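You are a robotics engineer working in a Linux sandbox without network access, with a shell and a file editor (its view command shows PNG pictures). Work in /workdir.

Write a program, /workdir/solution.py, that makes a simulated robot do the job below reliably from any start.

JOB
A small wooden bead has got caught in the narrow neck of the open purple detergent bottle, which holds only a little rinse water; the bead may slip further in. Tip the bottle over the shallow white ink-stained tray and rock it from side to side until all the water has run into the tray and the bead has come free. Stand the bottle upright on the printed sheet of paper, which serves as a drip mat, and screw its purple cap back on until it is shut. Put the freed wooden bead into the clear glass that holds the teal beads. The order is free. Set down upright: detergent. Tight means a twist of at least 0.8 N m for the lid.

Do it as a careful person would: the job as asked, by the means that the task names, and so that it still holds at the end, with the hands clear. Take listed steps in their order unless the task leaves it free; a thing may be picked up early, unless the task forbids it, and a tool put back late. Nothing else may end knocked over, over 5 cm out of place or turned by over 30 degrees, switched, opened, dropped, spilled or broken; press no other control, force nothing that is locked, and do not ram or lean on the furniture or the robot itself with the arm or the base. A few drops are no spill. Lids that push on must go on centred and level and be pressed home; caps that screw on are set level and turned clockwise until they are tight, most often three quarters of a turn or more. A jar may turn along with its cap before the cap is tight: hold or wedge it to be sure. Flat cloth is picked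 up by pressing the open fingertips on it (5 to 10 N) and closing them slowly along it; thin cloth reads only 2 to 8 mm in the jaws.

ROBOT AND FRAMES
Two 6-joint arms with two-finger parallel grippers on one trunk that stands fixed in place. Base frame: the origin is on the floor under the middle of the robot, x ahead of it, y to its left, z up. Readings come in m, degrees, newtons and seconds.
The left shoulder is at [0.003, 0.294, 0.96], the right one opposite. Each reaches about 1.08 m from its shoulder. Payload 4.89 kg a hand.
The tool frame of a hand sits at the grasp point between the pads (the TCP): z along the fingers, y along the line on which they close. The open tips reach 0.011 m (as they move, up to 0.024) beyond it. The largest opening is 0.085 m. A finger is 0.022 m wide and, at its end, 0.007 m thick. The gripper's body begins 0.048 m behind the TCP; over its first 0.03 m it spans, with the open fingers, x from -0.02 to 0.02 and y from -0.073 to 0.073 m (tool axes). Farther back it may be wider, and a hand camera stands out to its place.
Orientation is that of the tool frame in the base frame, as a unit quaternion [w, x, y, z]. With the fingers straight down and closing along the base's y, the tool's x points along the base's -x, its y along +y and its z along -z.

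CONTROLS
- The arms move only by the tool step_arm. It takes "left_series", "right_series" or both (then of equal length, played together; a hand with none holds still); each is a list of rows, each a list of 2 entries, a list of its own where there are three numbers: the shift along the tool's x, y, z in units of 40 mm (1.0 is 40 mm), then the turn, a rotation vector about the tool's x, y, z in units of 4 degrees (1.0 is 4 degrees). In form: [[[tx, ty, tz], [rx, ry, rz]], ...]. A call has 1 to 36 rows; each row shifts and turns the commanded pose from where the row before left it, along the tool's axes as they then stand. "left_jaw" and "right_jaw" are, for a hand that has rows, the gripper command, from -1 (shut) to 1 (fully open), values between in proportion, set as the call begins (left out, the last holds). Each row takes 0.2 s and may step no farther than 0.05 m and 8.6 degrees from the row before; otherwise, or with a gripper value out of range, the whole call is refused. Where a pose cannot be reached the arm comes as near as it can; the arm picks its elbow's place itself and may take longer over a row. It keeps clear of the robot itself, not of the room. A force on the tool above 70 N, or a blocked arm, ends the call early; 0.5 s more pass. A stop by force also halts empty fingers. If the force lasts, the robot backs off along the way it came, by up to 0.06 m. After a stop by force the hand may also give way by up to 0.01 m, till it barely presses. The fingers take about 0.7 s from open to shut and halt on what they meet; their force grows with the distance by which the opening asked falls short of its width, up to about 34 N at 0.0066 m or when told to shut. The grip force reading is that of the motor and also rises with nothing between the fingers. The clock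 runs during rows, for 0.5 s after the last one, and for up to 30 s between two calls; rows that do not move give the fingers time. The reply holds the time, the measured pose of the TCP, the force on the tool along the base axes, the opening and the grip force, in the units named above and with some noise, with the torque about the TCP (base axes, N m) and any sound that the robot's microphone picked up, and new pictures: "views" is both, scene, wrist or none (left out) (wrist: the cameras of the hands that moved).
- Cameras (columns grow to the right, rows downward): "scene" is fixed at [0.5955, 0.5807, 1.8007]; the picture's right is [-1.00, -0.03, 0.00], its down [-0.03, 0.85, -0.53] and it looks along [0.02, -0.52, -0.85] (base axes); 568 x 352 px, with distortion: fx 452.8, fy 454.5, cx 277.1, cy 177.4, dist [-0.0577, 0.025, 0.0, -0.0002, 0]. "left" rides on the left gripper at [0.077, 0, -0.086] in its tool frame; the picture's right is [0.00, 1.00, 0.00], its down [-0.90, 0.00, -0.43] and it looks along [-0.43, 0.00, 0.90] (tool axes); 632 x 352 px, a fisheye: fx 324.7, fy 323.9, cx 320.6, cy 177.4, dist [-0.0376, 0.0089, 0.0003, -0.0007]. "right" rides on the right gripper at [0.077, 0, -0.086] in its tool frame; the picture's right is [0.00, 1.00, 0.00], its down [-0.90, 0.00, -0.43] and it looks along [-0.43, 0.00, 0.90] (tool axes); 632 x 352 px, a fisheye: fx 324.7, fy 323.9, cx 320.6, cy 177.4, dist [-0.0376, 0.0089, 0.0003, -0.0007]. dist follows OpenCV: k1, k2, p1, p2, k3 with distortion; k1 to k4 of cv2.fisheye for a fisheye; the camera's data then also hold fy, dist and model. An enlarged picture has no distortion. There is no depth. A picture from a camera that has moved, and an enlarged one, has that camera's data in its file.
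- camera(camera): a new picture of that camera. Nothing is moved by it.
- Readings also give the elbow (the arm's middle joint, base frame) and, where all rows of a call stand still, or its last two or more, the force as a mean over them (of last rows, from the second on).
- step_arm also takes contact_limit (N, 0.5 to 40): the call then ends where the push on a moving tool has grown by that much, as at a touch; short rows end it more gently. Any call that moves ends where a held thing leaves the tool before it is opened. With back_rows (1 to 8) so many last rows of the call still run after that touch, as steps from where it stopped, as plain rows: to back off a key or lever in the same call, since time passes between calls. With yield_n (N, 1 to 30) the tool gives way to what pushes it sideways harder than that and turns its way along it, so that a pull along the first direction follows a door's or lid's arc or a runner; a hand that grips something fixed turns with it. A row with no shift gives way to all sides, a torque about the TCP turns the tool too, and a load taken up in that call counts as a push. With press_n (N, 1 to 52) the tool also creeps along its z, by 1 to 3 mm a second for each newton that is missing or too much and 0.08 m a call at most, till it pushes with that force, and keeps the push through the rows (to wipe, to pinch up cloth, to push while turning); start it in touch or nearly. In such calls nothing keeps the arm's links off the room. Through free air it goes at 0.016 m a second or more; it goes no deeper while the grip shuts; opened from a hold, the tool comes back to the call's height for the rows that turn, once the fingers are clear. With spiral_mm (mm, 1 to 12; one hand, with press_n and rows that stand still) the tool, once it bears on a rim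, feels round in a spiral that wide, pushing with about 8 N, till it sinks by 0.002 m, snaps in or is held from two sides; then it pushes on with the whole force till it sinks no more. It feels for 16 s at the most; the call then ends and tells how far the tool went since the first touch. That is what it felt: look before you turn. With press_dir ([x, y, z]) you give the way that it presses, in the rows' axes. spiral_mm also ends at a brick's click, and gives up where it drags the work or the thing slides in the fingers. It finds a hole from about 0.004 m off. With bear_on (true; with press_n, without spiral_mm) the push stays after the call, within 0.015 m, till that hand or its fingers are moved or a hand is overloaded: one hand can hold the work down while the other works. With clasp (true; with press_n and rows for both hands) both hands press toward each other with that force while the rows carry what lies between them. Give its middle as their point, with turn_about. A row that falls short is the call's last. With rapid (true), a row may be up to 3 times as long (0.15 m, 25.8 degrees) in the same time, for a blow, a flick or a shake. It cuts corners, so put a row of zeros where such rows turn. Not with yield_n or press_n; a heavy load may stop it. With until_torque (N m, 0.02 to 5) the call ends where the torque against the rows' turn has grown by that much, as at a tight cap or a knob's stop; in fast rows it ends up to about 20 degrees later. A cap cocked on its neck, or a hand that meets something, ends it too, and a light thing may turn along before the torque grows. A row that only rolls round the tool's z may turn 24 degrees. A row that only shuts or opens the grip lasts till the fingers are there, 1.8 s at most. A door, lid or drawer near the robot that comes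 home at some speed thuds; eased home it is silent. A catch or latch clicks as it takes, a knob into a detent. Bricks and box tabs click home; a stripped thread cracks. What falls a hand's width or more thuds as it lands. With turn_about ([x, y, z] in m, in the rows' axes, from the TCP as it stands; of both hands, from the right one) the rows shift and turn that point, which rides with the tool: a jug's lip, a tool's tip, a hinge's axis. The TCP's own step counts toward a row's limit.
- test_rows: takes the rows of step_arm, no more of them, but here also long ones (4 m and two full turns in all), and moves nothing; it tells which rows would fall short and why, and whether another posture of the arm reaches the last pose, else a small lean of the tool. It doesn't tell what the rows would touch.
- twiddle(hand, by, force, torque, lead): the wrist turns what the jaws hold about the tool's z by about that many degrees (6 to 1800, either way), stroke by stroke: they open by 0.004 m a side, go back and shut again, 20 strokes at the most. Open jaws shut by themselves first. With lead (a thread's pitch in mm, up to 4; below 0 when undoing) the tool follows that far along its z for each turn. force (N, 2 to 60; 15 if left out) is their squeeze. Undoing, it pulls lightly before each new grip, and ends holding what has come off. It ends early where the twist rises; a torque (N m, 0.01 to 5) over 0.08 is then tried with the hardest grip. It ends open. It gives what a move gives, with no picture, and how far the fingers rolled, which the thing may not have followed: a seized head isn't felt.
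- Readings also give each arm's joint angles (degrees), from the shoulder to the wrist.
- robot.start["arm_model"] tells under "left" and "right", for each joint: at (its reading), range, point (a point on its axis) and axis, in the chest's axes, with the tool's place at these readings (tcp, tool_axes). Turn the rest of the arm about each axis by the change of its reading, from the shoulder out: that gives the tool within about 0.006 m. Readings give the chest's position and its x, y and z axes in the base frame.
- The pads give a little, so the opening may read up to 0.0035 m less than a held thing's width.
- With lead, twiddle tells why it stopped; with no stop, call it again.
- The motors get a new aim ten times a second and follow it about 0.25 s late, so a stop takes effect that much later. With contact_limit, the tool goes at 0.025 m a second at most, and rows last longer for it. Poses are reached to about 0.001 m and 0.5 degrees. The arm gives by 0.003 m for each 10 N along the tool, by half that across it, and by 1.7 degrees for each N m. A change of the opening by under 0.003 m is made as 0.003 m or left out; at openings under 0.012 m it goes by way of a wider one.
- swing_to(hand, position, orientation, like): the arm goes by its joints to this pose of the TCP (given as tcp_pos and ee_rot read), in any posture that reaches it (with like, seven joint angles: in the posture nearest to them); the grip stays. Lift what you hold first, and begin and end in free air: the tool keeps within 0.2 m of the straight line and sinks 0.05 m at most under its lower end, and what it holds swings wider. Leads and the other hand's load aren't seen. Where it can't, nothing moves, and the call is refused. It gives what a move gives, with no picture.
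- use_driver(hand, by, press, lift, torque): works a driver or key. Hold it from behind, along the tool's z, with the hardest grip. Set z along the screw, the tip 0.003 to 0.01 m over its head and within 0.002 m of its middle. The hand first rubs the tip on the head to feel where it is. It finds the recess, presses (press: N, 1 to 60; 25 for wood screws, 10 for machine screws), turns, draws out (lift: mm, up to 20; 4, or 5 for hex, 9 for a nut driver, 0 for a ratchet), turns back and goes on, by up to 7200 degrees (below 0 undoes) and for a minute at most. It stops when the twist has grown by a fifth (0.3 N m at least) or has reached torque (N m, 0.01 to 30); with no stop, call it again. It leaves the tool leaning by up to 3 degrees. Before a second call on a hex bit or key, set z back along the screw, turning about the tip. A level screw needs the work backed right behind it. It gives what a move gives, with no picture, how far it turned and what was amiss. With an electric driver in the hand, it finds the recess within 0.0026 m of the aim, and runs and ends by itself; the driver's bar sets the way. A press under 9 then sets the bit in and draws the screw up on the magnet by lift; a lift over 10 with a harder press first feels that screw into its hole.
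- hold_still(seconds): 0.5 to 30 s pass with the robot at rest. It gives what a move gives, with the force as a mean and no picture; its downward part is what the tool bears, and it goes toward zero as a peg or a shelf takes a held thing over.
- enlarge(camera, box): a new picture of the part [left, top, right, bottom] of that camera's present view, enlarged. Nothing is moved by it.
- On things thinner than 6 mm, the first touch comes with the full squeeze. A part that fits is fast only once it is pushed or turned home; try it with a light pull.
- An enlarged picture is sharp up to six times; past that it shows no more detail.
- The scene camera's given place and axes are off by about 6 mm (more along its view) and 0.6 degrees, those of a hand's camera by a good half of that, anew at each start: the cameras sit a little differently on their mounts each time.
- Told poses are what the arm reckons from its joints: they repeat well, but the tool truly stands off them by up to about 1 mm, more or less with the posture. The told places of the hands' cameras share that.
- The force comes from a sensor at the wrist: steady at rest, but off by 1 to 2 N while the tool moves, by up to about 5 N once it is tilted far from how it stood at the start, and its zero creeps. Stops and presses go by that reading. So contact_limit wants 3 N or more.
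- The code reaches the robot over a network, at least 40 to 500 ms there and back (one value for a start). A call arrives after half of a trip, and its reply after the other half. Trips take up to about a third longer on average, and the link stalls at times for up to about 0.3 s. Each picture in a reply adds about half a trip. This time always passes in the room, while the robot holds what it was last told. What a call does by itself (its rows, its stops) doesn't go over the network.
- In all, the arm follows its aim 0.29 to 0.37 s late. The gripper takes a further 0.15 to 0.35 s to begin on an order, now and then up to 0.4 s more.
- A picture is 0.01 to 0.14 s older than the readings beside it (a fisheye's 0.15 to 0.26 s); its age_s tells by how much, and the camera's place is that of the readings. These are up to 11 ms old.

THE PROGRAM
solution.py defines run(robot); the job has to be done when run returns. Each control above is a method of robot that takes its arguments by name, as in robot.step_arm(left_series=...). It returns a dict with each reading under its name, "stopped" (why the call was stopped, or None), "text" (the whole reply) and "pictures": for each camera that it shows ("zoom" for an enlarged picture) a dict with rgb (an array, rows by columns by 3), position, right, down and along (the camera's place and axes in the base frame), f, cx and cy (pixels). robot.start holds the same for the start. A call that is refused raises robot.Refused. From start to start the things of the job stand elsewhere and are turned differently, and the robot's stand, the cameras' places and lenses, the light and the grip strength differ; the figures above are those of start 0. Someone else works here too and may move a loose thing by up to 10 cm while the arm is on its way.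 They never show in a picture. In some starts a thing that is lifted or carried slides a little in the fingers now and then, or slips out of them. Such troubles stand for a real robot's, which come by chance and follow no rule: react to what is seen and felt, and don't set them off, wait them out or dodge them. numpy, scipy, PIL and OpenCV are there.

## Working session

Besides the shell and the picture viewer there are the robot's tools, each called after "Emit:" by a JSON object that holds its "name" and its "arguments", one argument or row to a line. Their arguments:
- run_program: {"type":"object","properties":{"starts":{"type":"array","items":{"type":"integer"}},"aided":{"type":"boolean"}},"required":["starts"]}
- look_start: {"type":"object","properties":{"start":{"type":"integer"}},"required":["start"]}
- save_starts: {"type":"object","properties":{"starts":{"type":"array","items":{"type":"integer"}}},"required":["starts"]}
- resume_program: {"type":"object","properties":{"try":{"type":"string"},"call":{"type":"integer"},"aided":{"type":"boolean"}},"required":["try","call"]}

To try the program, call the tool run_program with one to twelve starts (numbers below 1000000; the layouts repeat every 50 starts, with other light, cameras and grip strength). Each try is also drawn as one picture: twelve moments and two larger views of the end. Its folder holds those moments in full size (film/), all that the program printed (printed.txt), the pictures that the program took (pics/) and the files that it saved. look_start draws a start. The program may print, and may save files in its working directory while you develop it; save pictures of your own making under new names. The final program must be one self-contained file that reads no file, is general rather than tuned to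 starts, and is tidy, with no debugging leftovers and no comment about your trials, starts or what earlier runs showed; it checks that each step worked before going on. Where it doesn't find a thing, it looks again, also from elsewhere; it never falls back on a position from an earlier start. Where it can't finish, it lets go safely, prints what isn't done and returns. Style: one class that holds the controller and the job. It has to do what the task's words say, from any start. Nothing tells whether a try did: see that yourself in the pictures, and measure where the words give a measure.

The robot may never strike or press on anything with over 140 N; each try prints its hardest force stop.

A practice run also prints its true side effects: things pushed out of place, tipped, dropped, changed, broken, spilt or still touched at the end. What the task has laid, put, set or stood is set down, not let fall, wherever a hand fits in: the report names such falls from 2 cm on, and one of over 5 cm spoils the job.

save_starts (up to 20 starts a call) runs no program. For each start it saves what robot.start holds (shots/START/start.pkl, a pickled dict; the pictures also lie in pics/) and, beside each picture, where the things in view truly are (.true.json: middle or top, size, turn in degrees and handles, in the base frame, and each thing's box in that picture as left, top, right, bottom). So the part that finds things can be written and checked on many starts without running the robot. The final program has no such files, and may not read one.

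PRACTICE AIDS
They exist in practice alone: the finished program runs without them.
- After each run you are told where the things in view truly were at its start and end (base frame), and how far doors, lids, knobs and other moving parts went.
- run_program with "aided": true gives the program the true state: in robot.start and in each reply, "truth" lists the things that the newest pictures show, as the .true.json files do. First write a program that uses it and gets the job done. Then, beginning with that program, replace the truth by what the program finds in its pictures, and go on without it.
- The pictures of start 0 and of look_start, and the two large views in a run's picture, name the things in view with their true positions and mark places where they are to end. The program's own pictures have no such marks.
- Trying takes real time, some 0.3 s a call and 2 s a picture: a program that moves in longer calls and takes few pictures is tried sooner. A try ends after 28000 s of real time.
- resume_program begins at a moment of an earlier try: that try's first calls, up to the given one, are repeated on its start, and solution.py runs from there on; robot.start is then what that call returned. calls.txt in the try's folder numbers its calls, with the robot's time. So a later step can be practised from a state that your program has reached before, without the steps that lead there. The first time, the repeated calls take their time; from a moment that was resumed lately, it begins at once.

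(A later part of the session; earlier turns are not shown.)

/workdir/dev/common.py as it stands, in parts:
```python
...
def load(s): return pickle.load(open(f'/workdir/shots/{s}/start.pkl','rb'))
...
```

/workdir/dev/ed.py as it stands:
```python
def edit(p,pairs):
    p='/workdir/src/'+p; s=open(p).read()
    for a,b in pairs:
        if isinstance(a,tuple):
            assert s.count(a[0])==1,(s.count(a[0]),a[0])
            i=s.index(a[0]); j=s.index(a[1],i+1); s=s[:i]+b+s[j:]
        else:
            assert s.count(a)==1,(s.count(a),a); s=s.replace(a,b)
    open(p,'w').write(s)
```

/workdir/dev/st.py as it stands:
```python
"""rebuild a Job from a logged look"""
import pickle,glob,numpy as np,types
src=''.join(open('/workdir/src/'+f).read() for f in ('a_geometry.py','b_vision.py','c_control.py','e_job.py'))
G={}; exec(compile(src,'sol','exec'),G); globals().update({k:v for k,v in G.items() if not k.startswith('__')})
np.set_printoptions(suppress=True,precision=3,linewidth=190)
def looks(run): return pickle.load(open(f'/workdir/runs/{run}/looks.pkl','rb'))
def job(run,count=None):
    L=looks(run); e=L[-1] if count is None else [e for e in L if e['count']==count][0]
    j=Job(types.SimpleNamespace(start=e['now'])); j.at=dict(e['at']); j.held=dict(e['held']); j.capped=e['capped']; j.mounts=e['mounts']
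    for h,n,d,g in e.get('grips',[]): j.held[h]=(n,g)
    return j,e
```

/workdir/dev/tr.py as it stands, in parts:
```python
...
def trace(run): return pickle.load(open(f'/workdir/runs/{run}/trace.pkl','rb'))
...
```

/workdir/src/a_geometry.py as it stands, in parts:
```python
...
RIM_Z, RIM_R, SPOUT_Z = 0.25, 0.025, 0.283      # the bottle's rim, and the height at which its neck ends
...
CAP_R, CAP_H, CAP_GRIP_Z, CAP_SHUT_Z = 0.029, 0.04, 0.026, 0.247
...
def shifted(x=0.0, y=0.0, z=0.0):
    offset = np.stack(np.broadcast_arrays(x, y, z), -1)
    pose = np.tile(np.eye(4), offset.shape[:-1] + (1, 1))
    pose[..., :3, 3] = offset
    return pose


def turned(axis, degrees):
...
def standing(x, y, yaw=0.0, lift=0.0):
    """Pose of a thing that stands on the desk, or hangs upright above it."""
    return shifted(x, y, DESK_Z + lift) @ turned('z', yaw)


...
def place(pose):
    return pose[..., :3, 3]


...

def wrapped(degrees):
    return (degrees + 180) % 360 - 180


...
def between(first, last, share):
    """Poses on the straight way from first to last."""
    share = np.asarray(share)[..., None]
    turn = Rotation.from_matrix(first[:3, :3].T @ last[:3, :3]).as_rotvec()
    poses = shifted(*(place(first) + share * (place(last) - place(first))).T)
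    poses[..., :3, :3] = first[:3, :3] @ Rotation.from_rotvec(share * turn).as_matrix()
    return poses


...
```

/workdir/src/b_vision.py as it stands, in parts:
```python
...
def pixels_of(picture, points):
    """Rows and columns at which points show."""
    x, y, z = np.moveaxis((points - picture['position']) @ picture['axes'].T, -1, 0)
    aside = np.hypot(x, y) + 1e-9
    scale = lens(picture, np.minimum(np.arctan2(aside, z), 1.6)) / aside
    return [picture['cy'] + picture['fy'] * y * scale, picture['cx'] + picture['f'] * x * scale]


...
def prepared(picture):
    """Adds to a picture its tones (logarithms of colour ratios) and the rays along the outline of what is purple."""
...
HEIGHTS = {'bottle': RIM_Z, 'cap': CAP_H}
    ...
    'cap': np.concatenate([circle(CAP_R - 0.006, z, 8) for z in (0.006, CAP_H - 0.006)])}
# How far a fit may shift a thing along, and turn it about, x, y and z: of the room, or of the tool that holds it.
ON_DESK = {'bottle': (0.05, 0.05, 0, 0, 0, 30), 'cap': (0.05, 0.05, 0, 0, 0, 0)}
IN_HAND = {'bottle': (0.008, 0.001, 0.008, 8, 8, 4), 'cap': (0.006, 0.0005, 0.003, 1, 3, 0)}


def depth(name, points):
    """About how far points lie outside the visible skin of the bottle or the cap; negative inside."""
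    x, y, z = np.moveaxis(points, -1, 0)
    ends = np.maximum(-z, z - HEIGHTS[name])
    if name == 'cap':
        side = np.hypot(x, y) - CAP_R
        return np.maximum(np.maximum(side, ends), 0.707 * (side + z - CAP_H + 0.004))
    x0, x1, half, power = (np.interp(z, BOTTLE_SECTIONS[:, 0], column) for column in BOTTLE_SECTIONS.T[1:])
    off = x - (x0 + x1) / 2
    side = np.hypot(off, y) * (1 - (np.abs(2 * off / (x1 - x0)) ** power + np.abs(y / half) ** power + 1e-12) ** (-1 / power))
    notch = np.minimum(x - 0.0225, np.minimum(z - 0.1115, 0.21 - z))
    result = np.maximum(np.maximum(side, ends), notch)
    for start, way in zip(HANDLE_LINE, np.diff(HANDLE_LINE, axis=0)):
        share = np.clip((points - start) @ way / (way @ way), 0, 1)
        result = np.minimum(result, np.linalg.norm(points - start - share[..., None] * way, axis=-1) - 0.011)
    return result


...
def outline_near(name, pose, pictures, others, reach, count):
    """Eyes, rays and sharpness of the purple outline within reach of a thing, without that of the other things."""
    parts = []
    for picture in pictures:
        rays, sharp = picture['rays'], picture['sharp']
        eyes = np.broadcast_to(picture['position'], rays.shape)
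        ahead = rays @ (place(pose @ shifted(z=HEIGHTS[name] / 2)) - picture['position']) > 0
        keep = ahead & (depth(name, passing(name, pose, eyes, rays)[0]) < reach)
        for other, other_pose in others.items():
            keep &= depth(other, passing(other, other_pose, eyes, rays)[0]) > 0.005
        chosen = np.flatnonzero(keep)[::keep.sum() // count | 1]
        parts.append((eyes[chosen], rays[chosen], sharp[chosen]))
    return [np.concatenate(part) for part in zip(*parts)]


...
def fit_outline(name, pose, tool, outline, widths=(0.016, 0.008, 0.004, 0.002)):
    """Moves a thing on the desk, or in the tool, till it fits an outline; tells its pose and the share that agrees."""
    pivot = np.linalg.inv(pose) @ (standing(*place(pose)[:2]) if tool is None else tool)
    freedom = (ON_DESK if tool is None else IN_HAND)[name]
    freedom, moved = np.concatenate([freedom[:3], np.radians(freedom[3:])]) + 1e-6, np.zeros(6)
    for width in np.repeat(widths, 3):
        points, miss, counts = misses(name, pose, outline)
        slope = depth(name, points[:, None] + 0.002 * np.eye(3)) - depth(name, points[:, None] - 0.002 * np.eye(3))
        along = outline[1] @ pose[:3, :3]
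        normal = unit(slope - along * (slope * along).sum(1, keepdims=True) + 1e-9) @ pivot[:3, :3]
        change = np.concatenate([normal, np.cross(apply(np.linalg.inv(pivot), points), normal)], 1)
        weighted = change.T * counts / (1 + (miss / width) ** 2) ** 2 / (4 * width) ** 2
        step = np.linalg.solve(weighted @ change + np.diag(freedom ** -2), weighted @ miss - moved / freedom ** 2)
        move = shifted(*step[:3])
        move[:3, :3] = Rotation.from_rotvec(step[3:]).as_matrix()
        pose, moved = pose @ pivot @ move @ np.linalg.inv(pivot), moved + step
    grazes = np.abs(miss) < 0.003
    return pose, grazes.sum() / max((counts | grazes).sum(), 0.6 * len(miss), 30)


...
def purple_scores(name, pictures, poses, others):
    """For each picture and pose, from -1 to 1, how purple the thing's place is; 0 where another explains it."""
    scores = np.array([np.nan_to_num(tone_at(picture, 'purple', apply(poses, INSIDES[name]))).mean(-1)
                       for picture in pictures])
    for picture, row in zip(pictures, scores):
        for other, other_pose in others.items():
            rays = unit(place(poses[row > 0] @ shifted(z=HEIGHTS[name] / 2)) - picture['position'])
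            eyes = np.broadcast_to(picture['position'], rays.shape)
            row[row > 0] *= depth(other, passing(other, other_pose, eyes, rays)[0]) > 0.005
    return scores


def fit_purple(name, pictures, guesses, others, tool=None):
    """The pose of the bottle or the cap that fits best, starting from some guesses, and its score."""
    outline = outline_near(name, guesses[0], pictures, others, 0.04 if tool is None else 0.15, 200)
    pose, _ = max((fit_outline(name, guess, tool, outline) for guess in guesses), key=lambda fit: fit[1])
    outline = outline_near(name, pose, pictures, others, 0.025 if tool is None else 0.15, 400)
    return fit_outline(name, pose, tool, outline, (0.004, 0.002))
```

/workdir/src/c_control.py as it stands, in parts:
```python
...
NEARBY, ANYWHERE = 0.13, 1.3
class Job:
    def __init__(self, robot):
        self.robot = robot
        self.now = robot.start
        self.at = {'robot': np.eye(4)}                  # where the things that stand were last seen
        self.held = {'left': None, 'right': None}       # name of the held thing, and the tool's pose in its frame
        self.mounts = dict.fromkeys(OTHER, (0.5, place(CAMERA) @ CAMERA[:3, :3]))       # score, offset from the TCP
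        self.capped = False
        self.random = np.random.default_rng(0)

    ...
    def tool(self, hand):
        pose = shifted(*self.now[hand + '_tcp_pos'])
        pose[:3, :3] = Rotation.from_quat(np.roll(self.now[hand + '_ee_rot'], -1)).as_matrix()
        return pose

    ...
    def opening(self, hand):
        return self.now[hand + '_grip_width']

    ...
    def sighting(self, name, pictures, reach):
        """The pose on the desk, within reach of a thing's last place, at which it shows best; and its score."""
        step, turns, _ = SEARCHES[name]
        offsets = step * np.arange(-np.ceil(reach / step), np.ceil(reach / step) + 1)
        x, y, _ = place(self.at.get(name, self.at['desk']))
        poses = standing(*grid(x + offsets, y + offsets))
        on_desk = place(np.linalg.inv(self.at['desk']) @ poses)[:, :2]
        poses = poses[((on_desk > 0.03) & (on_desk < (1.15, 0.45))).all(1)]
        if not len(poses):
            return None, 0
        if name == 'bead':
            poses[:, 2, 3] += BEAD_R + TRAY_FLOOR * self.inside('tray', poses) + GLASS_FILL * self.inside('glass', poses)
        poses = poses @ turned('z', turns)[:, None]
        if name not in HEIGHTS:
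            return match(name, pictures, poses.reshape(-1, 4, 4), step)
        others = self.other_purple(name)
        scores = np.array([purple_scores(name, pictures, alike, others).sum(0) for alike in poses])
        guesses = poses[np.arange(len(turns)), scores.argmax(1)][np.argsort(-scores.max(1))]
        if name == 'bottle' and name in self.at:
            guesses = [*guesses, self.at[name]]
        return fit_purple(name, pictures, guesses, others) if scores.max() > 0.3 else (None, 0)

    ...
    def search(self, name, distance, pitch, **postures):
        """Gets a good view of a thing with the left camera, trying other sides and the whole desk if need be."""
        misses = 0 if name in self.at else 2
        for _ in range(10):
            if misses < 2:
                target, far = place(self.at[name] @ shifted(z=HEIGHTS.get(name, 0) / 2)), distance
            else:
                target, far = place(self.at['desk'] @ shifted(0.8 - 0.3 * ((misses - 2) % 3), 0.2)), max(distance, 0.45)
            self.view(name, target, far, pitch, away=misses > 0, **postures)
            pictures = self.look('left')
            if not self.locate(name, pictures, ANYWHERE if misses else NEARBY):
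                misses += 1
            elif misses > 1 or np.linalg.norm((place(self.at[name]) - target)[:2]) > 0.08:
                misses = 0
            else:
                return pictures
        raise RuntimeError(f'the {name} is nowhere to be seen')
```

```bash
cd /workdir/dev; cat > g8.py <<'EOF'
from st import *
import sys
for run in sys.argv[1:]:
    T=pickle.load(open(f'/workdir/runs/{run}/trace.pkl','rb')); out=[]
    for t in T:
        if 'pour' not in t['where'] or 'look' in t['where'] or 'right_tcp_pos' not in t['now']: continue
        b=[x for x in t['now'].get('truth') or [] if x['name']=='laundry detergent']
        if not b or 'view' in t['where']: continue
        j=Job(types.SimpleNamespace(start=t['now'])); I=np.linalg.inv(j.tool('right'))
        h=1000*place(I@shifted(*b[0]['handles'][0])); c=1000*place(I@shifted(*b[0]['centre']))
        out.append(f"{t['count']}:{b[0]['tilt']}° h{h[0]:.0f},{h[2]:.0f} c{c[0]:.0f},{c[1]:.0f} w{1000*j.opening('right'):.1f} F{t['now']['right_gripper_force']:.0f}")
    print(run,' | '.join(out[:14]))
EOF
python3 g8.py 030_start35 030_start39 030_start37 030_start7 030_start1 030_start12 030_start16 030_start27 029_start5
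```

```text
030_start35 39:1° h6,2 c-9,1 w24.1 F45 | 42:70° h5,2 c-9,0 w24.1 F45 | 45:90° h6,1 c-10,1 w24.1 F45 | 48:111° h5,1 c-10,0 w24.1 F45 | 49:110° h5,1 c-9,-2 w24.1 F44 | 52:124° h6,1 c-8,-2 w24.1 F45 | 55:143° h6,1 c-8,-2 w24.1 F45 | 58:161° h6,1 c-9,-3 w24.1 F45 | 59:161° h5,1 c-9,-3 w24.1 F44 | 60:159° h5,1 c-6,-5 w24.1 F44 | 61:90° h-17,78 c-54,-53 w0.0 F36
030_start39 42:6° h5,5 c-14,2 w23.9 F37 | 45:76° h6,5 c-14,2 w23.9 F37 | 48:88° h5,5 c-11,10 w23.9 F37 | 51:106° h5,5 c-11,10 w23.9 F36 | 52:106° h5,5 c-11,10 w23.9 F36 | 55:120° h6,5 c-11,9 w23.9 F37 | 58:142° h6,5 c-11,9 w23.9 F37 | 61:162° h6,5 c-8,11 w23.9 F37 | 62:163° h5,4 c-8,11 w23.9 F36 | 63:162° h6,4 c-8,11 w23.9 F37 | 64:89° h-40,83 c-29,33 w0.0 F29
030_start37 42:0° h7,3 c-9,1 w23.9 F31 | 45:71° h5,2 c-10,-0 w23.9 F30 | 48:89° h4,2 c-11,0 w23.9 F31 | 51:108° h5,2 c-11,0 w23.9 F31 | 52:108° h5,3 c-11,0 w23.9 F30 | 55:122° h4,3 c-11,1 w23.9 F30 | 58:141° h4,3 c-11,1 w23.9 F30 | 61:162° h5,3 c-11,2 w23.9 F31 | 62:162° h5,2 c-10,2 w23.9 F31 | 63:161° h5,3 c-11,2 w23.9 F31 | 64:82° h5,3 c-10,1 w23.9 F31 | 65:4° h6,3 c-9,0 w23.9 F31
030_start7 40:2° h5,-0 c-10,2 w24.1 F35 | 43:71° h6,-1 c-9,1 w24.1 F35 | 46:89° h6,-1 c-10,1 w24.1 F35 | 49:111° h5,-1 c-10,1 w24.1 F35 | 50:110° h6,-1 c-10,1 w24.1 F35 | 53:124° h6,-1 c-9,1 w24.1 F35 | 56:143° h5,-1 c-10,2 w24.1 F35 | 59:161° h5,-0 c-10,0 w24.1 F35 | 60:161° h5,-1 c-10,1 w24.1 F35 | 61:161° h5,-0 c-10,1 w24.1 F34 | 62:83° h5,-1 c-9,2 w24.1 F35 | 63:4° h5,-1 c-10,2 w24.1 F35
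030_start1 39:8° h5,5 c-18,0 w24.1 F31 | 42:70° h5,5 c-18,-0 w24.1 F30 | 45:90° h5,4 c-17,-5 w24.1 F30 | 48:113° h6,4 c-18,-5 w24.1 F31 | 49:113° h6,4 c-18,-5 w24.1 F31 | 52:126° h6,4 c-17,-6 w24.1 F31 | 55:144° h6,4 c-17,-6 w24.1 F31 | 58:162° h6,4 c-17,-6 w24.1 F31 | 59:162° h6,4 c-17,-5 w24.1 F30 | 60:162° h6,4 c-17,-6 w24.1 F31 | 61:84° h5,5 c-18,-6 w24.1 F31 | 62:1° h5,4 c-21,-6 w24.1 F30
030_start12 40:1° h5,1 c-10,-0 w24.1 F31 | 43:71° h5,1 c-11,-1 w24.1 F30 | 46:89° h4,1 c-11,-1 w24.1 F31 | 49:108° h4,1 c-12,-1 w24.1 F31 | 50:108° h4,1 c-12,-0 w24.1 F30 | 53:122° h3,1 c-12,-0 w24.1 F31 | 56:141° h3,1 c-12,0 w24.1 F31 | 59:162° h3,1 c-12,0 w24.1 F30 | 60:162° h3,1 c-12,-0 w24.1 F31 | 61:162° h3,2 c-13,1 w24.1 F31 | 62:83° h4,1 c-11,-0 w24.1 F31 | 63:3° h6,2 c-9,0 w24.1 F31
030_start16 40:1° h6,2 c-10,0 w24.1 F33 | 43:72° h7,1 c-9,1 w24.1 F33 | 46:89° h7,2 c-8,-3 w24.1 F33 | 49:109° h6,2 c-8,-3 w24.1 F33 | 50:108° h7,2 c-6,-6 w24.1 F33 | 53:122° h7,2 c-6,-5 w24.1 F33 | 56:141° h6,2 c-6,-5 w24.1 F33 | 59:160° h6,2 c-7,-5 w24.1 F33 | 60:161° h7,2 c-6,-5 w24.1 F32 | 61:161° h6,1 c-6,-5 w24.1 F33 | 62:81° h7,2 c-5,-6 w24.1 F33 | 63:2° h6,2 c-9,-9 w24.1 F33
030_start27 40:1° h6,3 c-9,-0 w24.1 F38 | 43:73° h6,3 c-12,2 w24.1 F38 | 46:89° h6,3 c-12,3 w24.1 F38 | 49:109° h7,2 c-12,3 w24.1 F38 | 50:108° h7,3 c-11,6 w24.1 F38 | 53:122° h7,2 c-10,5 w24.1 F38 | 56:142° h7,2 c-10,5 w24.1 F38 | 59:161° h7,2 c-10,5 w24.1 F38 | 60:162° h7,2 c-10,5 w24.1 F38 | 61:161° h7,2 c-10,5 w24.1 F38 | 62:81° h6,2 c-7,8 w24.1 F38 | 63:2° h5,1 c-14,11 w24.1 F38Traceback (most recent call last):
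  File "/workdir/dev/g8.py", line 4, in <module>
    T=pickle.load(open(f'/workdir/runs/{run}/trace.pkl','rb')); out=[]
                  ~~~~^^^^^^^^^^^^^^^^^^^^^^^^^^^^^^^^^^^^^^^
FileNotFoundError: [Errno 2] No such file or directory: '/workdir/runs/029_start5/trace.pkl'
```

```bash
cd /workdir; for r in 018_start21 018_start7 022_start16 022_start22 023_start39 024_start39; do echo $r; head -5 runs/$r/printed.txt | cut -c1-220; ls runs/$r | tr '\n' ' '; echo; done; cd dev; python3 - <<'EOF'
from st import *
for run in ('023_start39',):
    L=looks(run); print([(e['count'],e['true']['cap'].get('tilt'),e['true']['cap']['centre']) for e in L if e['count']>84][:8])
EOF
```

```text
018_start21
  TEXT 15 ['stopped in row 13 (left hand): the force on the tool changed by as much as was asked; the commanded pose now l']
weight 76 [1.71, 1.72]
  MOVED 31 96 bottle right [-0.01  -0.     0.065] [-0.012 -0.003  0.064] tilt 70
bead [0.844, 0.145, 0.879] in tray [ 0.042 -0.006  0.139]
  MOVED 34 106 bottle right [-0.012 -0.003  0.064] [-0.01  -0.007  0.064] tilt 112
calls.txt film film.png log.pkl pics printed.txt solution.py 
018_start7
  TEXT 16 ['stopped in row 12 (left hand): the force on the tool changed by as much as was asked; the commanded pose now l']
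  MOVED 17 45 bottle left [ 0.07  -0.004  0.098] [ 0.071 -0.007  0.1  ] tilt 0
weight 75 [2.66, 2.68]
bead [0.717, 0.393, 0.926] in tray [-0.039  0.01   0.186]
  TEXT 35 ['heard: thud']
calls.txt film film.png log.pkl pics printed.txt solution.py 
022_start16
[17 48s] MOVED bottle left [ 9. -2. 14.] tilt 0
[19 52s] GRIP left bottle  [17. -2. 10.]
[40 109s] MOVED bottle right [-27.  34. -12.] tilt 9
[42 109s] GRIP right bottle kept [ 2. 37. 29.]
[45 118s] GRIP right bottle kept [-10.  38. -26.]
calls.txt film film.png looks.pkl pics printed.txt solution.py 
022_start22
[4 6s] MISS paper 0.34
[94 236s] MOVED bottle right [-1.  4. -2.] tilt 0
[97 239s] MOVED bottle right [-0.  5. -2.] tilt 1
[101 244s] tight False -167 0.37
[102 247s] TEXT ['stopped in row 10 (left hand): the held thing left the tool; the commanded pose is now the measured one']
calls.txt film film.png looks.pkl pics printed.txt solution.py 
023_start39
Trouble in screwing the cap on: the left arm was stopped (stopped in row 10 (left hand): the held thing left the tool; the commanded pose is now the measured one).
Trouble in screwing the cap on: the cap is nowhere to be seen.
Trouble in screwing the cap on: the cap is nowhere to be seen.
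Trouble in screwing the cap on: the cap is nowhere to be seen.
Not done: screwing the cap on; standing the bottle on the paper; putting the bead into the glass; taking the hands away.
calls.txt dev.txt film film.png looks.pkl pics printed.txt solution.py trace.pkl 
024_start39
Trouble in emptying the bottle into the tray: the right arm was stopped (stopped in row 16 (right hand): the held thing left the tool; the commanded pose is now the measured one).
Trouble in emptying the bottle into the tray: the bottle is nowhere to be seen.
Trouble in emptying the bottle into the tray: the bottle is nowhere to be seen.
Trouble in emptying the bottle into the tray: the tray is nowhere to be seen.
Not done: emptying the bottle into the tray; screwing the cap on; standing the bottle on the paper; putting the bead into the glass; taking the hands away.
calls.txt dev.txt film film.png looks.pkl pics printed.txt solution.py trace.pkl 
[(92, 0, [0.686, -0.021, 0.85]), (94, 0, [0.686, -0.021, 0.85]), (96, 0, [0.686, -0.021, 0.85]), (98, 0, [0.686, -0.021, 0.85]), (100, 0, [0.686, -0.021, 0.85]), (102, 0, [0.686, -0.021, 0.85]), (104, 0, [0.686, -0.021, 0.85]), (106, 0, [0.686, -0.021, 0.85])]
```

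```bash
cd /workdir; python3 - <<'EOF'
from PIL import Image
ims=[Image.open(f'runs/{r}/film.png') for r in ('018_start21','023_start39','024_start39','022_start16')]
print([i.size for i in ims])
W,H=ims[0].size
out=Image.new('RGB',(W,4*360))
import os
for k,i in enumerate(ims):
    c=i.crop((0,i.size[1]-360,W,i.size[1])); out.paste(c,(0,360*k))
out.save('/tmp/o.png')
EOF
ls runs/018_start21/pics | tail -5; tail -5 runs/018_start21/printed.txt | cut -c1-200
```

```text
[(1280, 1000), (1280, 1000), (1280, 1000), (1280, 1000)]
082_left.png
083_right.json
083_right.png
089_left.json
089_left.png
    self.move(hand, path, 0.6 if self.held[hand] else 1.0)
    ~~~~~~~~~^^^^^^^^^^^^^^^^^^^^^^^^^^^^^^^^^^^^^^^^^^^^^
  File "solution.py", line 302, in move
    raise RuntimeError(f'the {hand} arm was stopped ({stopped})')
RuntimeError: the left arm was stopped (stopped in row 12 (left hand): the held thing left the tool; the commanded pose is now the measured one)
```

View /tmp/o.png

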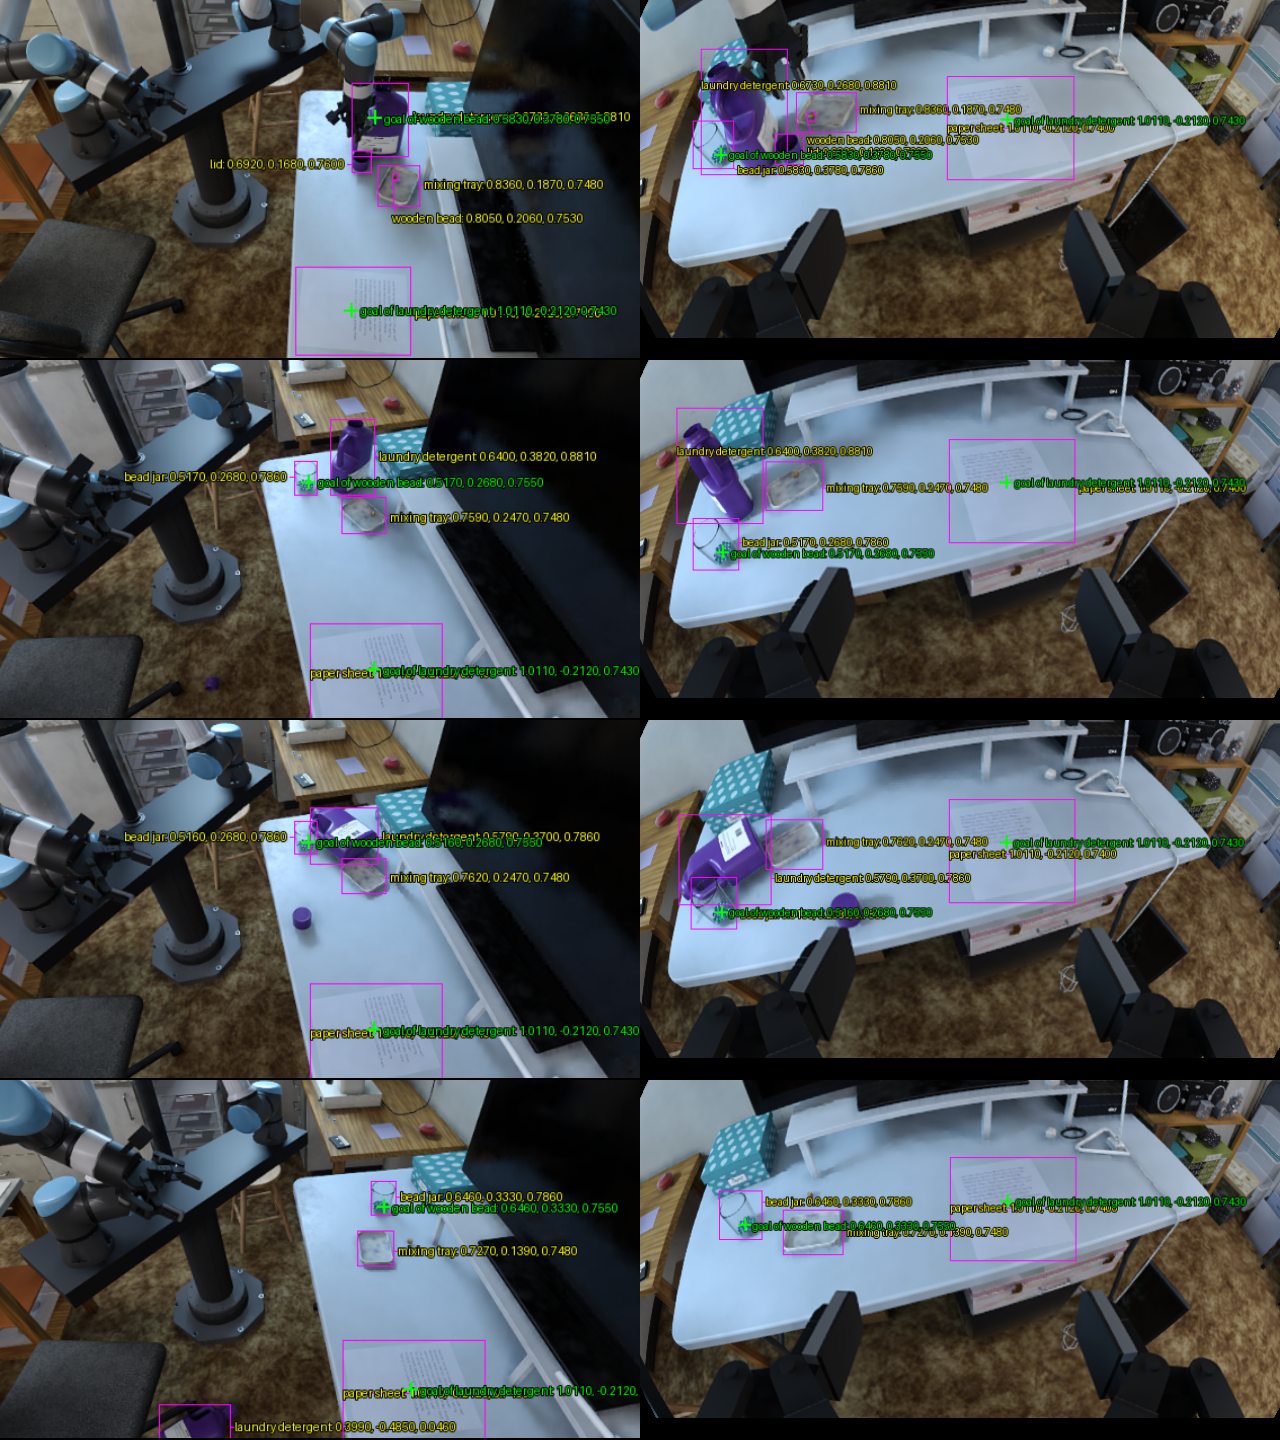

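```bash
cd /workdir/dev; python3 - <<'EOF'
from ed import edit
edit('b_vision.py',[
("# How far a fit may shift",'''# The ways in which they lie when they have fallen, with their middles over the origin.
LYING = {'bottle': np.array([shifted(z=half) @ turned(axis, side) @ shifted(z=-RIM_Z / 2)
                             for axis, half in (('x', 0.046), ('y', 0.083)) for side in (90, -90)]),
         'cap': shifted(z=[CAP_R]) @ turned('x', 90) @ shifted(z=-CAP_H / 2)}
# How far a fit may shift'''),
("IN_HAND = {","FALLEN = (0.05, 0.05, 0.002, 2, 2, 30)\nIN_HAND = {"),
("""    pivot = np.linalg.inv(pose) @ (standing(*place(pose)[:2]) if tool is None else tool)
    freedom = (ON_DESK if tool is None else IN_HAND)[name]
""","""    pivot = np.linalg.inv(pose) @ (standing(*middle_of(name, pose)[:2]) if tool is None else tool)
    freedom = IN_HAND[name] if tool is not None else ON_DESK[name] if upright(pose) else FALLEN
"""),
("def depth(name","""def middle_of(name, pose):
    return place(pose @ shifted(z=HEIGHTS.get(name, 0) / 2))


def depth(name"""),
("(place(pose @ shifted(z=HEIGHTS[name] / 2)) - picture['position'])","(middle_of(name, pose) - picture['position'])"),
("place(poses[row > 0] @ shifted(z=HEIGHTS[name] / 2))","middle_of(name, poses[row > 0])"),
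])
edit('a_geometry.py',[("def wrapped(","def upright(pose):\n    return pose[..., 2, 2] > 0.7\n\n\ndef wrapped("),
("first[:3, :3].T @ last[:3, :3]","first[:3, :3].T @ last[..., :3, :3]")])
edit('c_control.py',[
("        self.capped = False\n        self.random","        self.fallen = set()                             # things that may have ceased to stand upright\n        self.capped = False\n        self.random"),
("        x, y, _ = place(self.at.get(name, self.at['desk']))\n","        x, y, _ = middle_of(name, self.at.get(name, self.at['desk']))\n"),
("        poses = poses @ turned('z', turns)[:, None]\n","""        turns = turned('z', turns)
        if name in self.fallen:
            turns = np.concatenate([turns, *(turned('z', yaw) @ LYING[name] for yaw in range(0, 360, 30))])
        poses = poses @ turns[:, None]
"""),
("[np.argsort(-scores.max(1))]\n","[np.argsort(-scores.max(1))][:12]\n"),
("place(self.at[name] @ shifted(z=HEIGHTS.get(name, 0) / 2)), distance","middle_of(name, self.at[name]), distance"),
("np.linalg.norm((place(self.at[name]) - target)[:2]) > 0.08","np.linalg.norm((middle_of(name, self.at[name]) - target)[:2]) > 0.08"),
])
EOF
cat > g9.py <<'EOF'
from st import *
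import time
from multiprocessing import Pool
S=[]
for run in ('030_start35','030_start39','023_start16','024_start39'):
    S+=[(run,e) for e in looks(run) if e['true']['bottle'].get('tilt',0)>80 and not e['held']['right'] and 'left' in e['shots']][:16]
def one(i):
    run,e=S[i]; j=Job(types.SimpleNamespace(start=e['now'])); j.at=dict(e['at']); j.held=dict(e['held']); j.fallen={'bottle'}
    j.at.pop('bottle',None); P=[prepared(e['shots']['left'])]; t=e['true']['bottle']; t0=time.time()
    r,c=pixels_of(P[0],np.array(t['centre'])); vis=20<r<330 and 20<c<610
    pose,s=j.sighting('bottle',P,ANYWHERE)
    if pose is None: return f"{run[:3]}{run[9:]} {e['count']} {'V' if vis else '-'} none"
    return f"{run[:3]}{run[9:]} {e['count']} {'V' if vis else '-'} {s:.2f} c{1000*np.linalg.norm(place(pose@shifted(z=.1415))-t['centre']):.0f} h{1000*np.linalg.norm(place(pose@shifted(.066,0,.157))-t['handles'][0]):.0f} {time.time()-t0:.1f}s"
if __name__=='__main__':
    with Pool(2) as p: print(' | '.join(p.map(one,range(len(S)))))
EOF
export OMP_NUM_THREADS=1 OPENBLAS_NUM_THREADS=1; python3 g9.py
```

```text
03035 67 V 0.43 c3 h138 1.5s | 03035 69 V 0.79 c3 h6 1.0s | 03035 71 V 0.80 c2 h8 0.8s | 03035 73 - 0.38 c78 h29 1.1s | 03035 75 V 0.79 c2 h6 0.8s | 03035 77 - none | 03035 79 - 0.56 c52 h118 1.1s | 03035 81 V 0.78 c2 h7 0.8s | 03035 83 - none | 03035 85 - 0.57 c52 h117 1.8s | 03035 88 V 0.78 c4 h2 1.4s | 03035 92 V 0.50 c4 h138 1.4s | 03035 94 V 0.77 c3 h6 1.4s | 03035 96 V 0.79 c3 h8 1.4s | 03035 98 V 0.77 c2 h6 1.3s | 03035 101 V 0.81 c5 h4 1.3s | 03039 70 V 0.83 c4 h3 0.9s | 03039 72 V 0.27 c112 h154 0.8s | 03039 74 V 0.75 c5 h4 0.9s | 03039 77 - none | 03039 79 V 0.67 c6 h2 0.7s | 03039 81 V 0.77 c1 h6 0.7s | 03039 83 - none | 03039 85 - none | 03039 87 V 0.30 c83 h144 1.4s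 | 03039 89 V 0.25 c57 h142 1.4s | 03039 91 V 0.22 c60 h123 1.4s | 03039 95 V 0.61 c5 h1 1.3s | 03039 97 V 0.76 c4 h3 1.3s | 03039 100 V 0.72 c2 h8 1.4s | 03039 102 - none | 03039 104 V 0.72 c5 h4 0.9s | 02316 68 V 0.83 c1 h6 0.8s | 02316 70 V 0.82 c2 h5 0.8s | 02316 73 V 0.77 c4 h3 0.9s | 02316 76 V 0.80 c0 h6 0.9s | 02316 78 V 0.79 c2 h6 0.7s | 02316 80 V 0.78 c4 h10 0.8s | 02316 82 V 0.81 c1 h6 0.8s | 02316 84 V 0.78 c2 h6 0.7s | 02316 86 V 0.90 c2 h7 1.0s | 02316 88 V 0.81 c2 h7 1.6s | 02316 90 V 0.78 c4 h2 1.3s | 02316 94 V 0.88 c4 h9 1.4s | 02316 96 V 0.76 c3 h6 1.3s | 02316 98 V 0.77 c3 h8 1.4s | 02316 100 V 0.81 c2 h7 1.5s | 02316 102 V 0.75 c3 h6 0.9s | 02439 49 - none | 02439 52 V 0.60 c75 h36 1.0s | 02439 54 V 0.28 c124 h216 0.8s | 02439 56 V 0.29 c50 h17 0.8s | 02439 58 - none | 02439 61 - none | 02439 63 V 0.73 c3 h7 0.9s | 02439 66 - none | 02439 68 V 0.25 c21 h146 0.9s | 02439 70 V 0.77 c2 h6 0.9s | 02439 72 - none | 02439 74 - none | 02439 78 - none | 02439 81 V 0.45 c39 h128 0.8s | 02439 83 - none | 02439 85 - none
```

```bash
cd /workdir/dev; python3 - <<'EOF'
from ed import edit
edit('c_control.py',[("[np.argsort(-scores.max(1))][:12]\n","[np.argsort(-scores.max(1))][:32]\n")])
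edit('b_vision.py',[("0.04 if tool is None else 0.15, 200)","0.04 if tool is None and upright(np.array(guesses)).all() else 0.15, 200)")])
EOF
export OMP_NUM_THREADS=1 OPENBLAS_NUM_THREADS=1; python3 g9.py
```

```text
03035 67 V 0.75 c4 h5 2.8s | 03035 69 V 0.79 c3 h6 3.0s | 03035 71 V 0.80 c2 h8 2.8s | 03035 73 - 0.65 c2 h7 2.3s | 03035 75 V 0.78 c2 h6 2.2s | 03035 77 - none | 03035 79 - 0.28 c82 h24 1.8s | 03035 81 V 0.79 c2 h7 1.6s | 03035 83 - none | 03035 85 - 0.16 c139 h219 3.1s | 03035 88 V 0.78 c4 h2 2.8s | 03035 92 V 0.79 c3 h5 2.8s | 03035 94 V 0.77 c3 h6 3.0s | 03035 96 V 0.79 c3 h8 3.1s | 03035 98 V 0.77 c2 h6 2.8s | 03035 101 V 0.81 c5 h4 2.8s | 03039 70 V 0.83 c4 h3 1.9s | 03039 72 V 0.40 c1 h135 1.6s | 03039 74 V 0.75 c5 h3 1.8s | 03039 77 - none | 03039 79 V 0.67 c6 h2 1.4s | 03039 81 V 0.77 c1 h6 1.7s | 03039 83 - none | 03039 85 - none | 03039 87 V 0.81 c2 h7 2.9s | 03039 89 V 0.75 c1 h6 3.0s | 03039 91 V 0.75 c2 h8 2.9s | 03039 95 V 0.60 c5 h1 3.1s | 03039 97 V 0.76 c4 h3 2.9s | 03039 100 V 0.72 c2 h8 3.0s | 03039 102 - none | 03039 104 V 0.72 c5 h4 3.2s | 02316 68 V 0.83 c1 h6 1.9s | 02316 70 V 0.81 c2 h5 1.9s | 02316 73 V 0.77 c4 h2 2.1s | 02316 76 V 0.80 c0 h6 2.2s | 02316 78 V 0.79 c2 h6 2.2s | 02316 80 V 0.78 c4 h10 1.7s | 02316 82 V 0.81 c1 h6 1.8s | 02316 84 V 0.78 c2 h6 1.6s | 02316 86 V 0.90 c2 h7 1.8s | 02316 88 V 0.81 c2 h7 1.8s | 02316 90 V 0.78 c4 h2 1.9s | 02316 94 V 0.88 c4 h9 2.3s | 02316 96 V 0.76 c3 h6 2.1s | 02316 98 V 0.78 c3 h8 1.8s | 02316 100 V 0.81 c2 h7 2.2s | 02316 102 V 0.75 c3 h6 2.3s | 02439 49 - none | 02439 52 V 0.65 c6 h8 3.0s | 02439 54 V 0.71 c5 h10 2.9s | 02439 56 V 0.65 c2 h5 3.0s | 02439 58 - none | 02439 61 - none | 02439 63 V 0.73 c3 h7 3.1s | 02439 66 - none | 02439 68 V 0.66 c2 h2 3.1s | 02439 70 V 0.77 c2 h6 3.1s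 | 02439 72 - none | 02439 74 - none | 02439 78 - none | 02439 81 V 0.68 c4 h7 3.1s | 02439 83 - none | 02439 85 - none
```

```bash
cd /workdir/dev; cat fake.py; cat fk.sh; cat smoke.py
```

```text
"""kinematic stand-in robot to test planning"""
import sys,io,contextlib,time,traceback,numpy as np
from common import load,truth,shift
src=''.join(open('/workdir/src/'+f).read() for f in ('a_geometry.py','b_vision.py','c_control.py','e_job.py'))
G={}; exec(compile(src,'sol','exec'),G); globals().update({k:v for k,v in G.items() if not k.startswith('__')})
class Fake:
    class Refused(Exception): pass
    def __init__(s,n,rng=None):
        st=load(n); s.T={}; s.q={}; s.w={'left':.085,'right':.085}; s.t=0; s.hold={}; s.tw=0; s.calls=0; s.pics=0
        for h in s.w:
            T=shifted(*st[h+'_tcp_pos']); T[:3,:3]=Rotation.from_quat(np.roll(st[h+'_ee_rot'],-1)).as_matrix(); s.T[h]=T; s.q[h]=np.delete(st[h+'_joint angles'],2)
        t=truth(n); s.paper=t['paper sheet']
        s.P={k:standing(*t[m]['centre'][:2],t[m]['yaw']) for k,m in (('bottle','laundry detergent'),('tray','mixing tray'),('glass','bead jar'))}
        s.P['cap']=standing(*(shift(n)[:2]+(0.686,-0.021)))
        if rng is not None:
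            s.P['bottle']=s.P['bottle']@turned('z',rng.uniform(0,360)); s.P['tray']=s.P['tray']@turned('z',rng.uniform(0,360))
        s.P['bead']=s.P['tray']@shifted(0.01,0.01,0.013)
        c=np.array(s.paper['own_corners']); e=max((c[1]-c[0],c[3]-c[0]),key=np.linalg.norm); s.P['paper']=standing(*s.paper['centre'][:2],np.degrees(np.arctan2(e[1],e[0])))
        s.desk=shifted(*shift(n))@standing(0.382*.7071,0.418*.7071,-45)
        s.start=s.reply()
    def reply(s,stopped=None):
        o={'t':s.t,'stopped':stopped,'right_mean force':[0,0,0]}
        for h in s.w:
            o[h+'_tcp_pos']=place(s.T[h]).tolist(); o[h+'_ee_rot']=np.roll(Rotation.from_matrix(s.T[h][:3,:3]).as_quat(),1).tolist()
            o[h+'_joint angles']=np.insert(s.q[h],2,0).tolist(); o[h+'_grip_width']=s.w[h]; o[h+'_force']=[0,0,0]; o[h+'_moment']=[0,0,max(0,(s.tw-265)*.06)]
        return o
    def camera(s,camera): s.pics+=1; return s.reply()
    def hold_still(s,seconds): s.t+=seconds; return s.reply()
    def swing_to(s,hand,position,orientation,like):
        s.q[hand]=np.delete(like,2); assert allowed(s.q[hand]),(hand,s.q[hand]); s.T[hand]=link_frames(hand,s.q[hand])[3]; return s.reply()
    def step_arm(s,**a):
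        h='left' if 'left_series' in a else 'right'; rows=a[h+'_series']; assert 1<=len(rows)<=36; s.calls+=1; s.t+=.7+.2*len(rows)
        if h+'_jaw' in a:
            s.w[h]=(a[h+'_jaw']+1)/2*.085; s.hold.pop(h,None)
            if s.w[h]==0:
                for k,l,w in (('cap',(0,0,.032),.058),('bottle',(.07,0,.157),.024),('bottle',(0,0,.258),.052),('bead',(0,0,.018),.019)):
                    if np.linalg.norm(place(s.P[k]@shifted(*l))-place(s.T[h]))<.012: s.hold[h]=(k,np.linalg.inv(s.T[h])@s.P[k]); s.w[h]=w; break
        for t,r in rows:
            assert np.linalg.norm(t)*.04<=.05 and (np.linalg.norm(r)*4<=8.6 or not any(r[:2]+t)),(t,r)
            D=shifted(*np.multiply(t,.04)); D[:3,:3]=Rotation.from_rotvec(np.multiply(r,4),degrees=True).as_matrix(); s.T[h]=s.T[h]@D
            s.q[h]=joints_for(h,s.T[h]); assert np.isfinite(s.q[h]).all() and abs(s.q[h][5])<175,('reach',h,s.q[h])
            k=s.hold.get(h,[None])[0]
            if k: s.P[k]=s.T[h]@s.hold[h][1]
            if k=='cap' and np.linalg.norm(t)<.02 and place(s.P[k])[2]<.995 and place(s.P[k])[2]>.9:
                s.tw+=r[2]*4
                if 'until_torque' in a and s.tw>268: return s.reply('torque')
            if 'contact_limit' in a and len(rows)>1 and rows[0]==rows[-1]:
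                z=place(s.P[k])[2] if k else place(s.T[h])[2]
                if z<{'bottle':.7401,'cap':.9901,'bead':.794,None:.7666}[k]: return s.reply('touch')
        return s.reply()
class Sim(Job):
    def look(s,*hands):
        G['match']=lambda *a:(s.robot.desk,1); s.robot.pics+=len(hands); return list(hands)
    def sighting(s,name,pictures,reach):
        P=s.robot.P[name]
        return (shifted(*place(P)) if name=='bead' else standing(*place(P)[:2],yaw_of(P) if name not in('cap','glass') else 0)),1
    def check_grip(s,*a,**k): return True
if __name__=='__main__':
    rand=len(sys.argv)>3
    for n in range(int(sys.argv[1]),int(sys.argv[2])):
        f=Fake(n%40,np.random.default_rng(n) if rand else None); t0=time.time(); buf=io.StringIO(); log=[]
        j=Sim(f)
        for name in ('plan_turn','plan_pour'):
            def wrap(fn,name=name):
                def g(*a,**k):
                    r=fn(*a,**k); log.append('turn %d->%d %.2f'%(yaw_of(j.at['bottle']),yaw_of(r[1]),np.linalg.norm(place(r[1])-place(j.at['bottle']))) if name=='plan_turn' else 'pour %d %d %d '%r[0][1:4]+str(np.interp((103,135,160),ROLLS,j.spout_heights(r[0])).round(3))); return r
                return g
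            setattr(j,name,wrap(getattr(j,name)))
        try:
            with contextlib.redirect_stdout(buf): j.run()
            res='ok' if not buf.getvalue() else buf.getvalue()
        except Exception as e:
            res='FAIL '+repr(e)+' '+'/'.join(f.name for f in traceback.extract_tb(e.__traceback__)[2:])
        print(n,res,'cpu %.1f simt %d calls %d pics %d'%(time.time()-t0,f.t,f.calls,f.pics),log,flush=True)
#!/bin/sh
# all 40 layouts through the stand-in; prints only trouble and a short summary
cd /workdir/dev; python3 fake.py ${1:-0} $((${1:-0}+20)) $2 > /tmp/f1.txt & python3 fake.py $((${1:-0}+20)) $((${1:-0}+40)) $2 > /tmp/f2.txt; wait
cat /tmp/f1.txt /tmp/f2.txt | grep -v "^[0-9]* ok" | cut -c1-200; cat /tmp/f1.txt /tmp/f2.txt | grep -c "^[0-9]* ok"
cat /tmp/f1.txt /tmp/f2.txt | awk '/ ok /{s+=$6;n++} END{print "mean sim time",s/n}'
"""runs every kind of sighting on real pictures, so that a typo shows before a long try"""
from st import *
import sys
run=sys.argv[1] if len(sys.argv)>1 else '023_start0'
L=looks(run); done=set()
for e in L:
    todo=[n for n,*_ in e.get('sightings',[]) if n not in done]; gr=[h for h,n,*_ in e.get('grips',[]) if (h,n) not in done]
    if not todo and not gr: continue
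    j,_=job(run,e['count']); P=[prepared(p) for p in e['shots'].values()]
    j.at.setdefault('desk',L[1]['at']['desk'])
    for n in todo: done.add(n); print(n,j.sighting(n,P,NEARBY if n in j.at else ANYWHERE)[1].__round__(2),end='; ')
    for h in gr: done.add((h,j.held[h][0])); print(h,j.check_grip(h,P),end='; ')
j,e=job(run,L[0]['count']); j.at['desk']=L[1]['at']['desk']; print('paper',j.sighting('paper',[prepared(p) for p in e['shots'].values()],ANYWHERE)[1])
```

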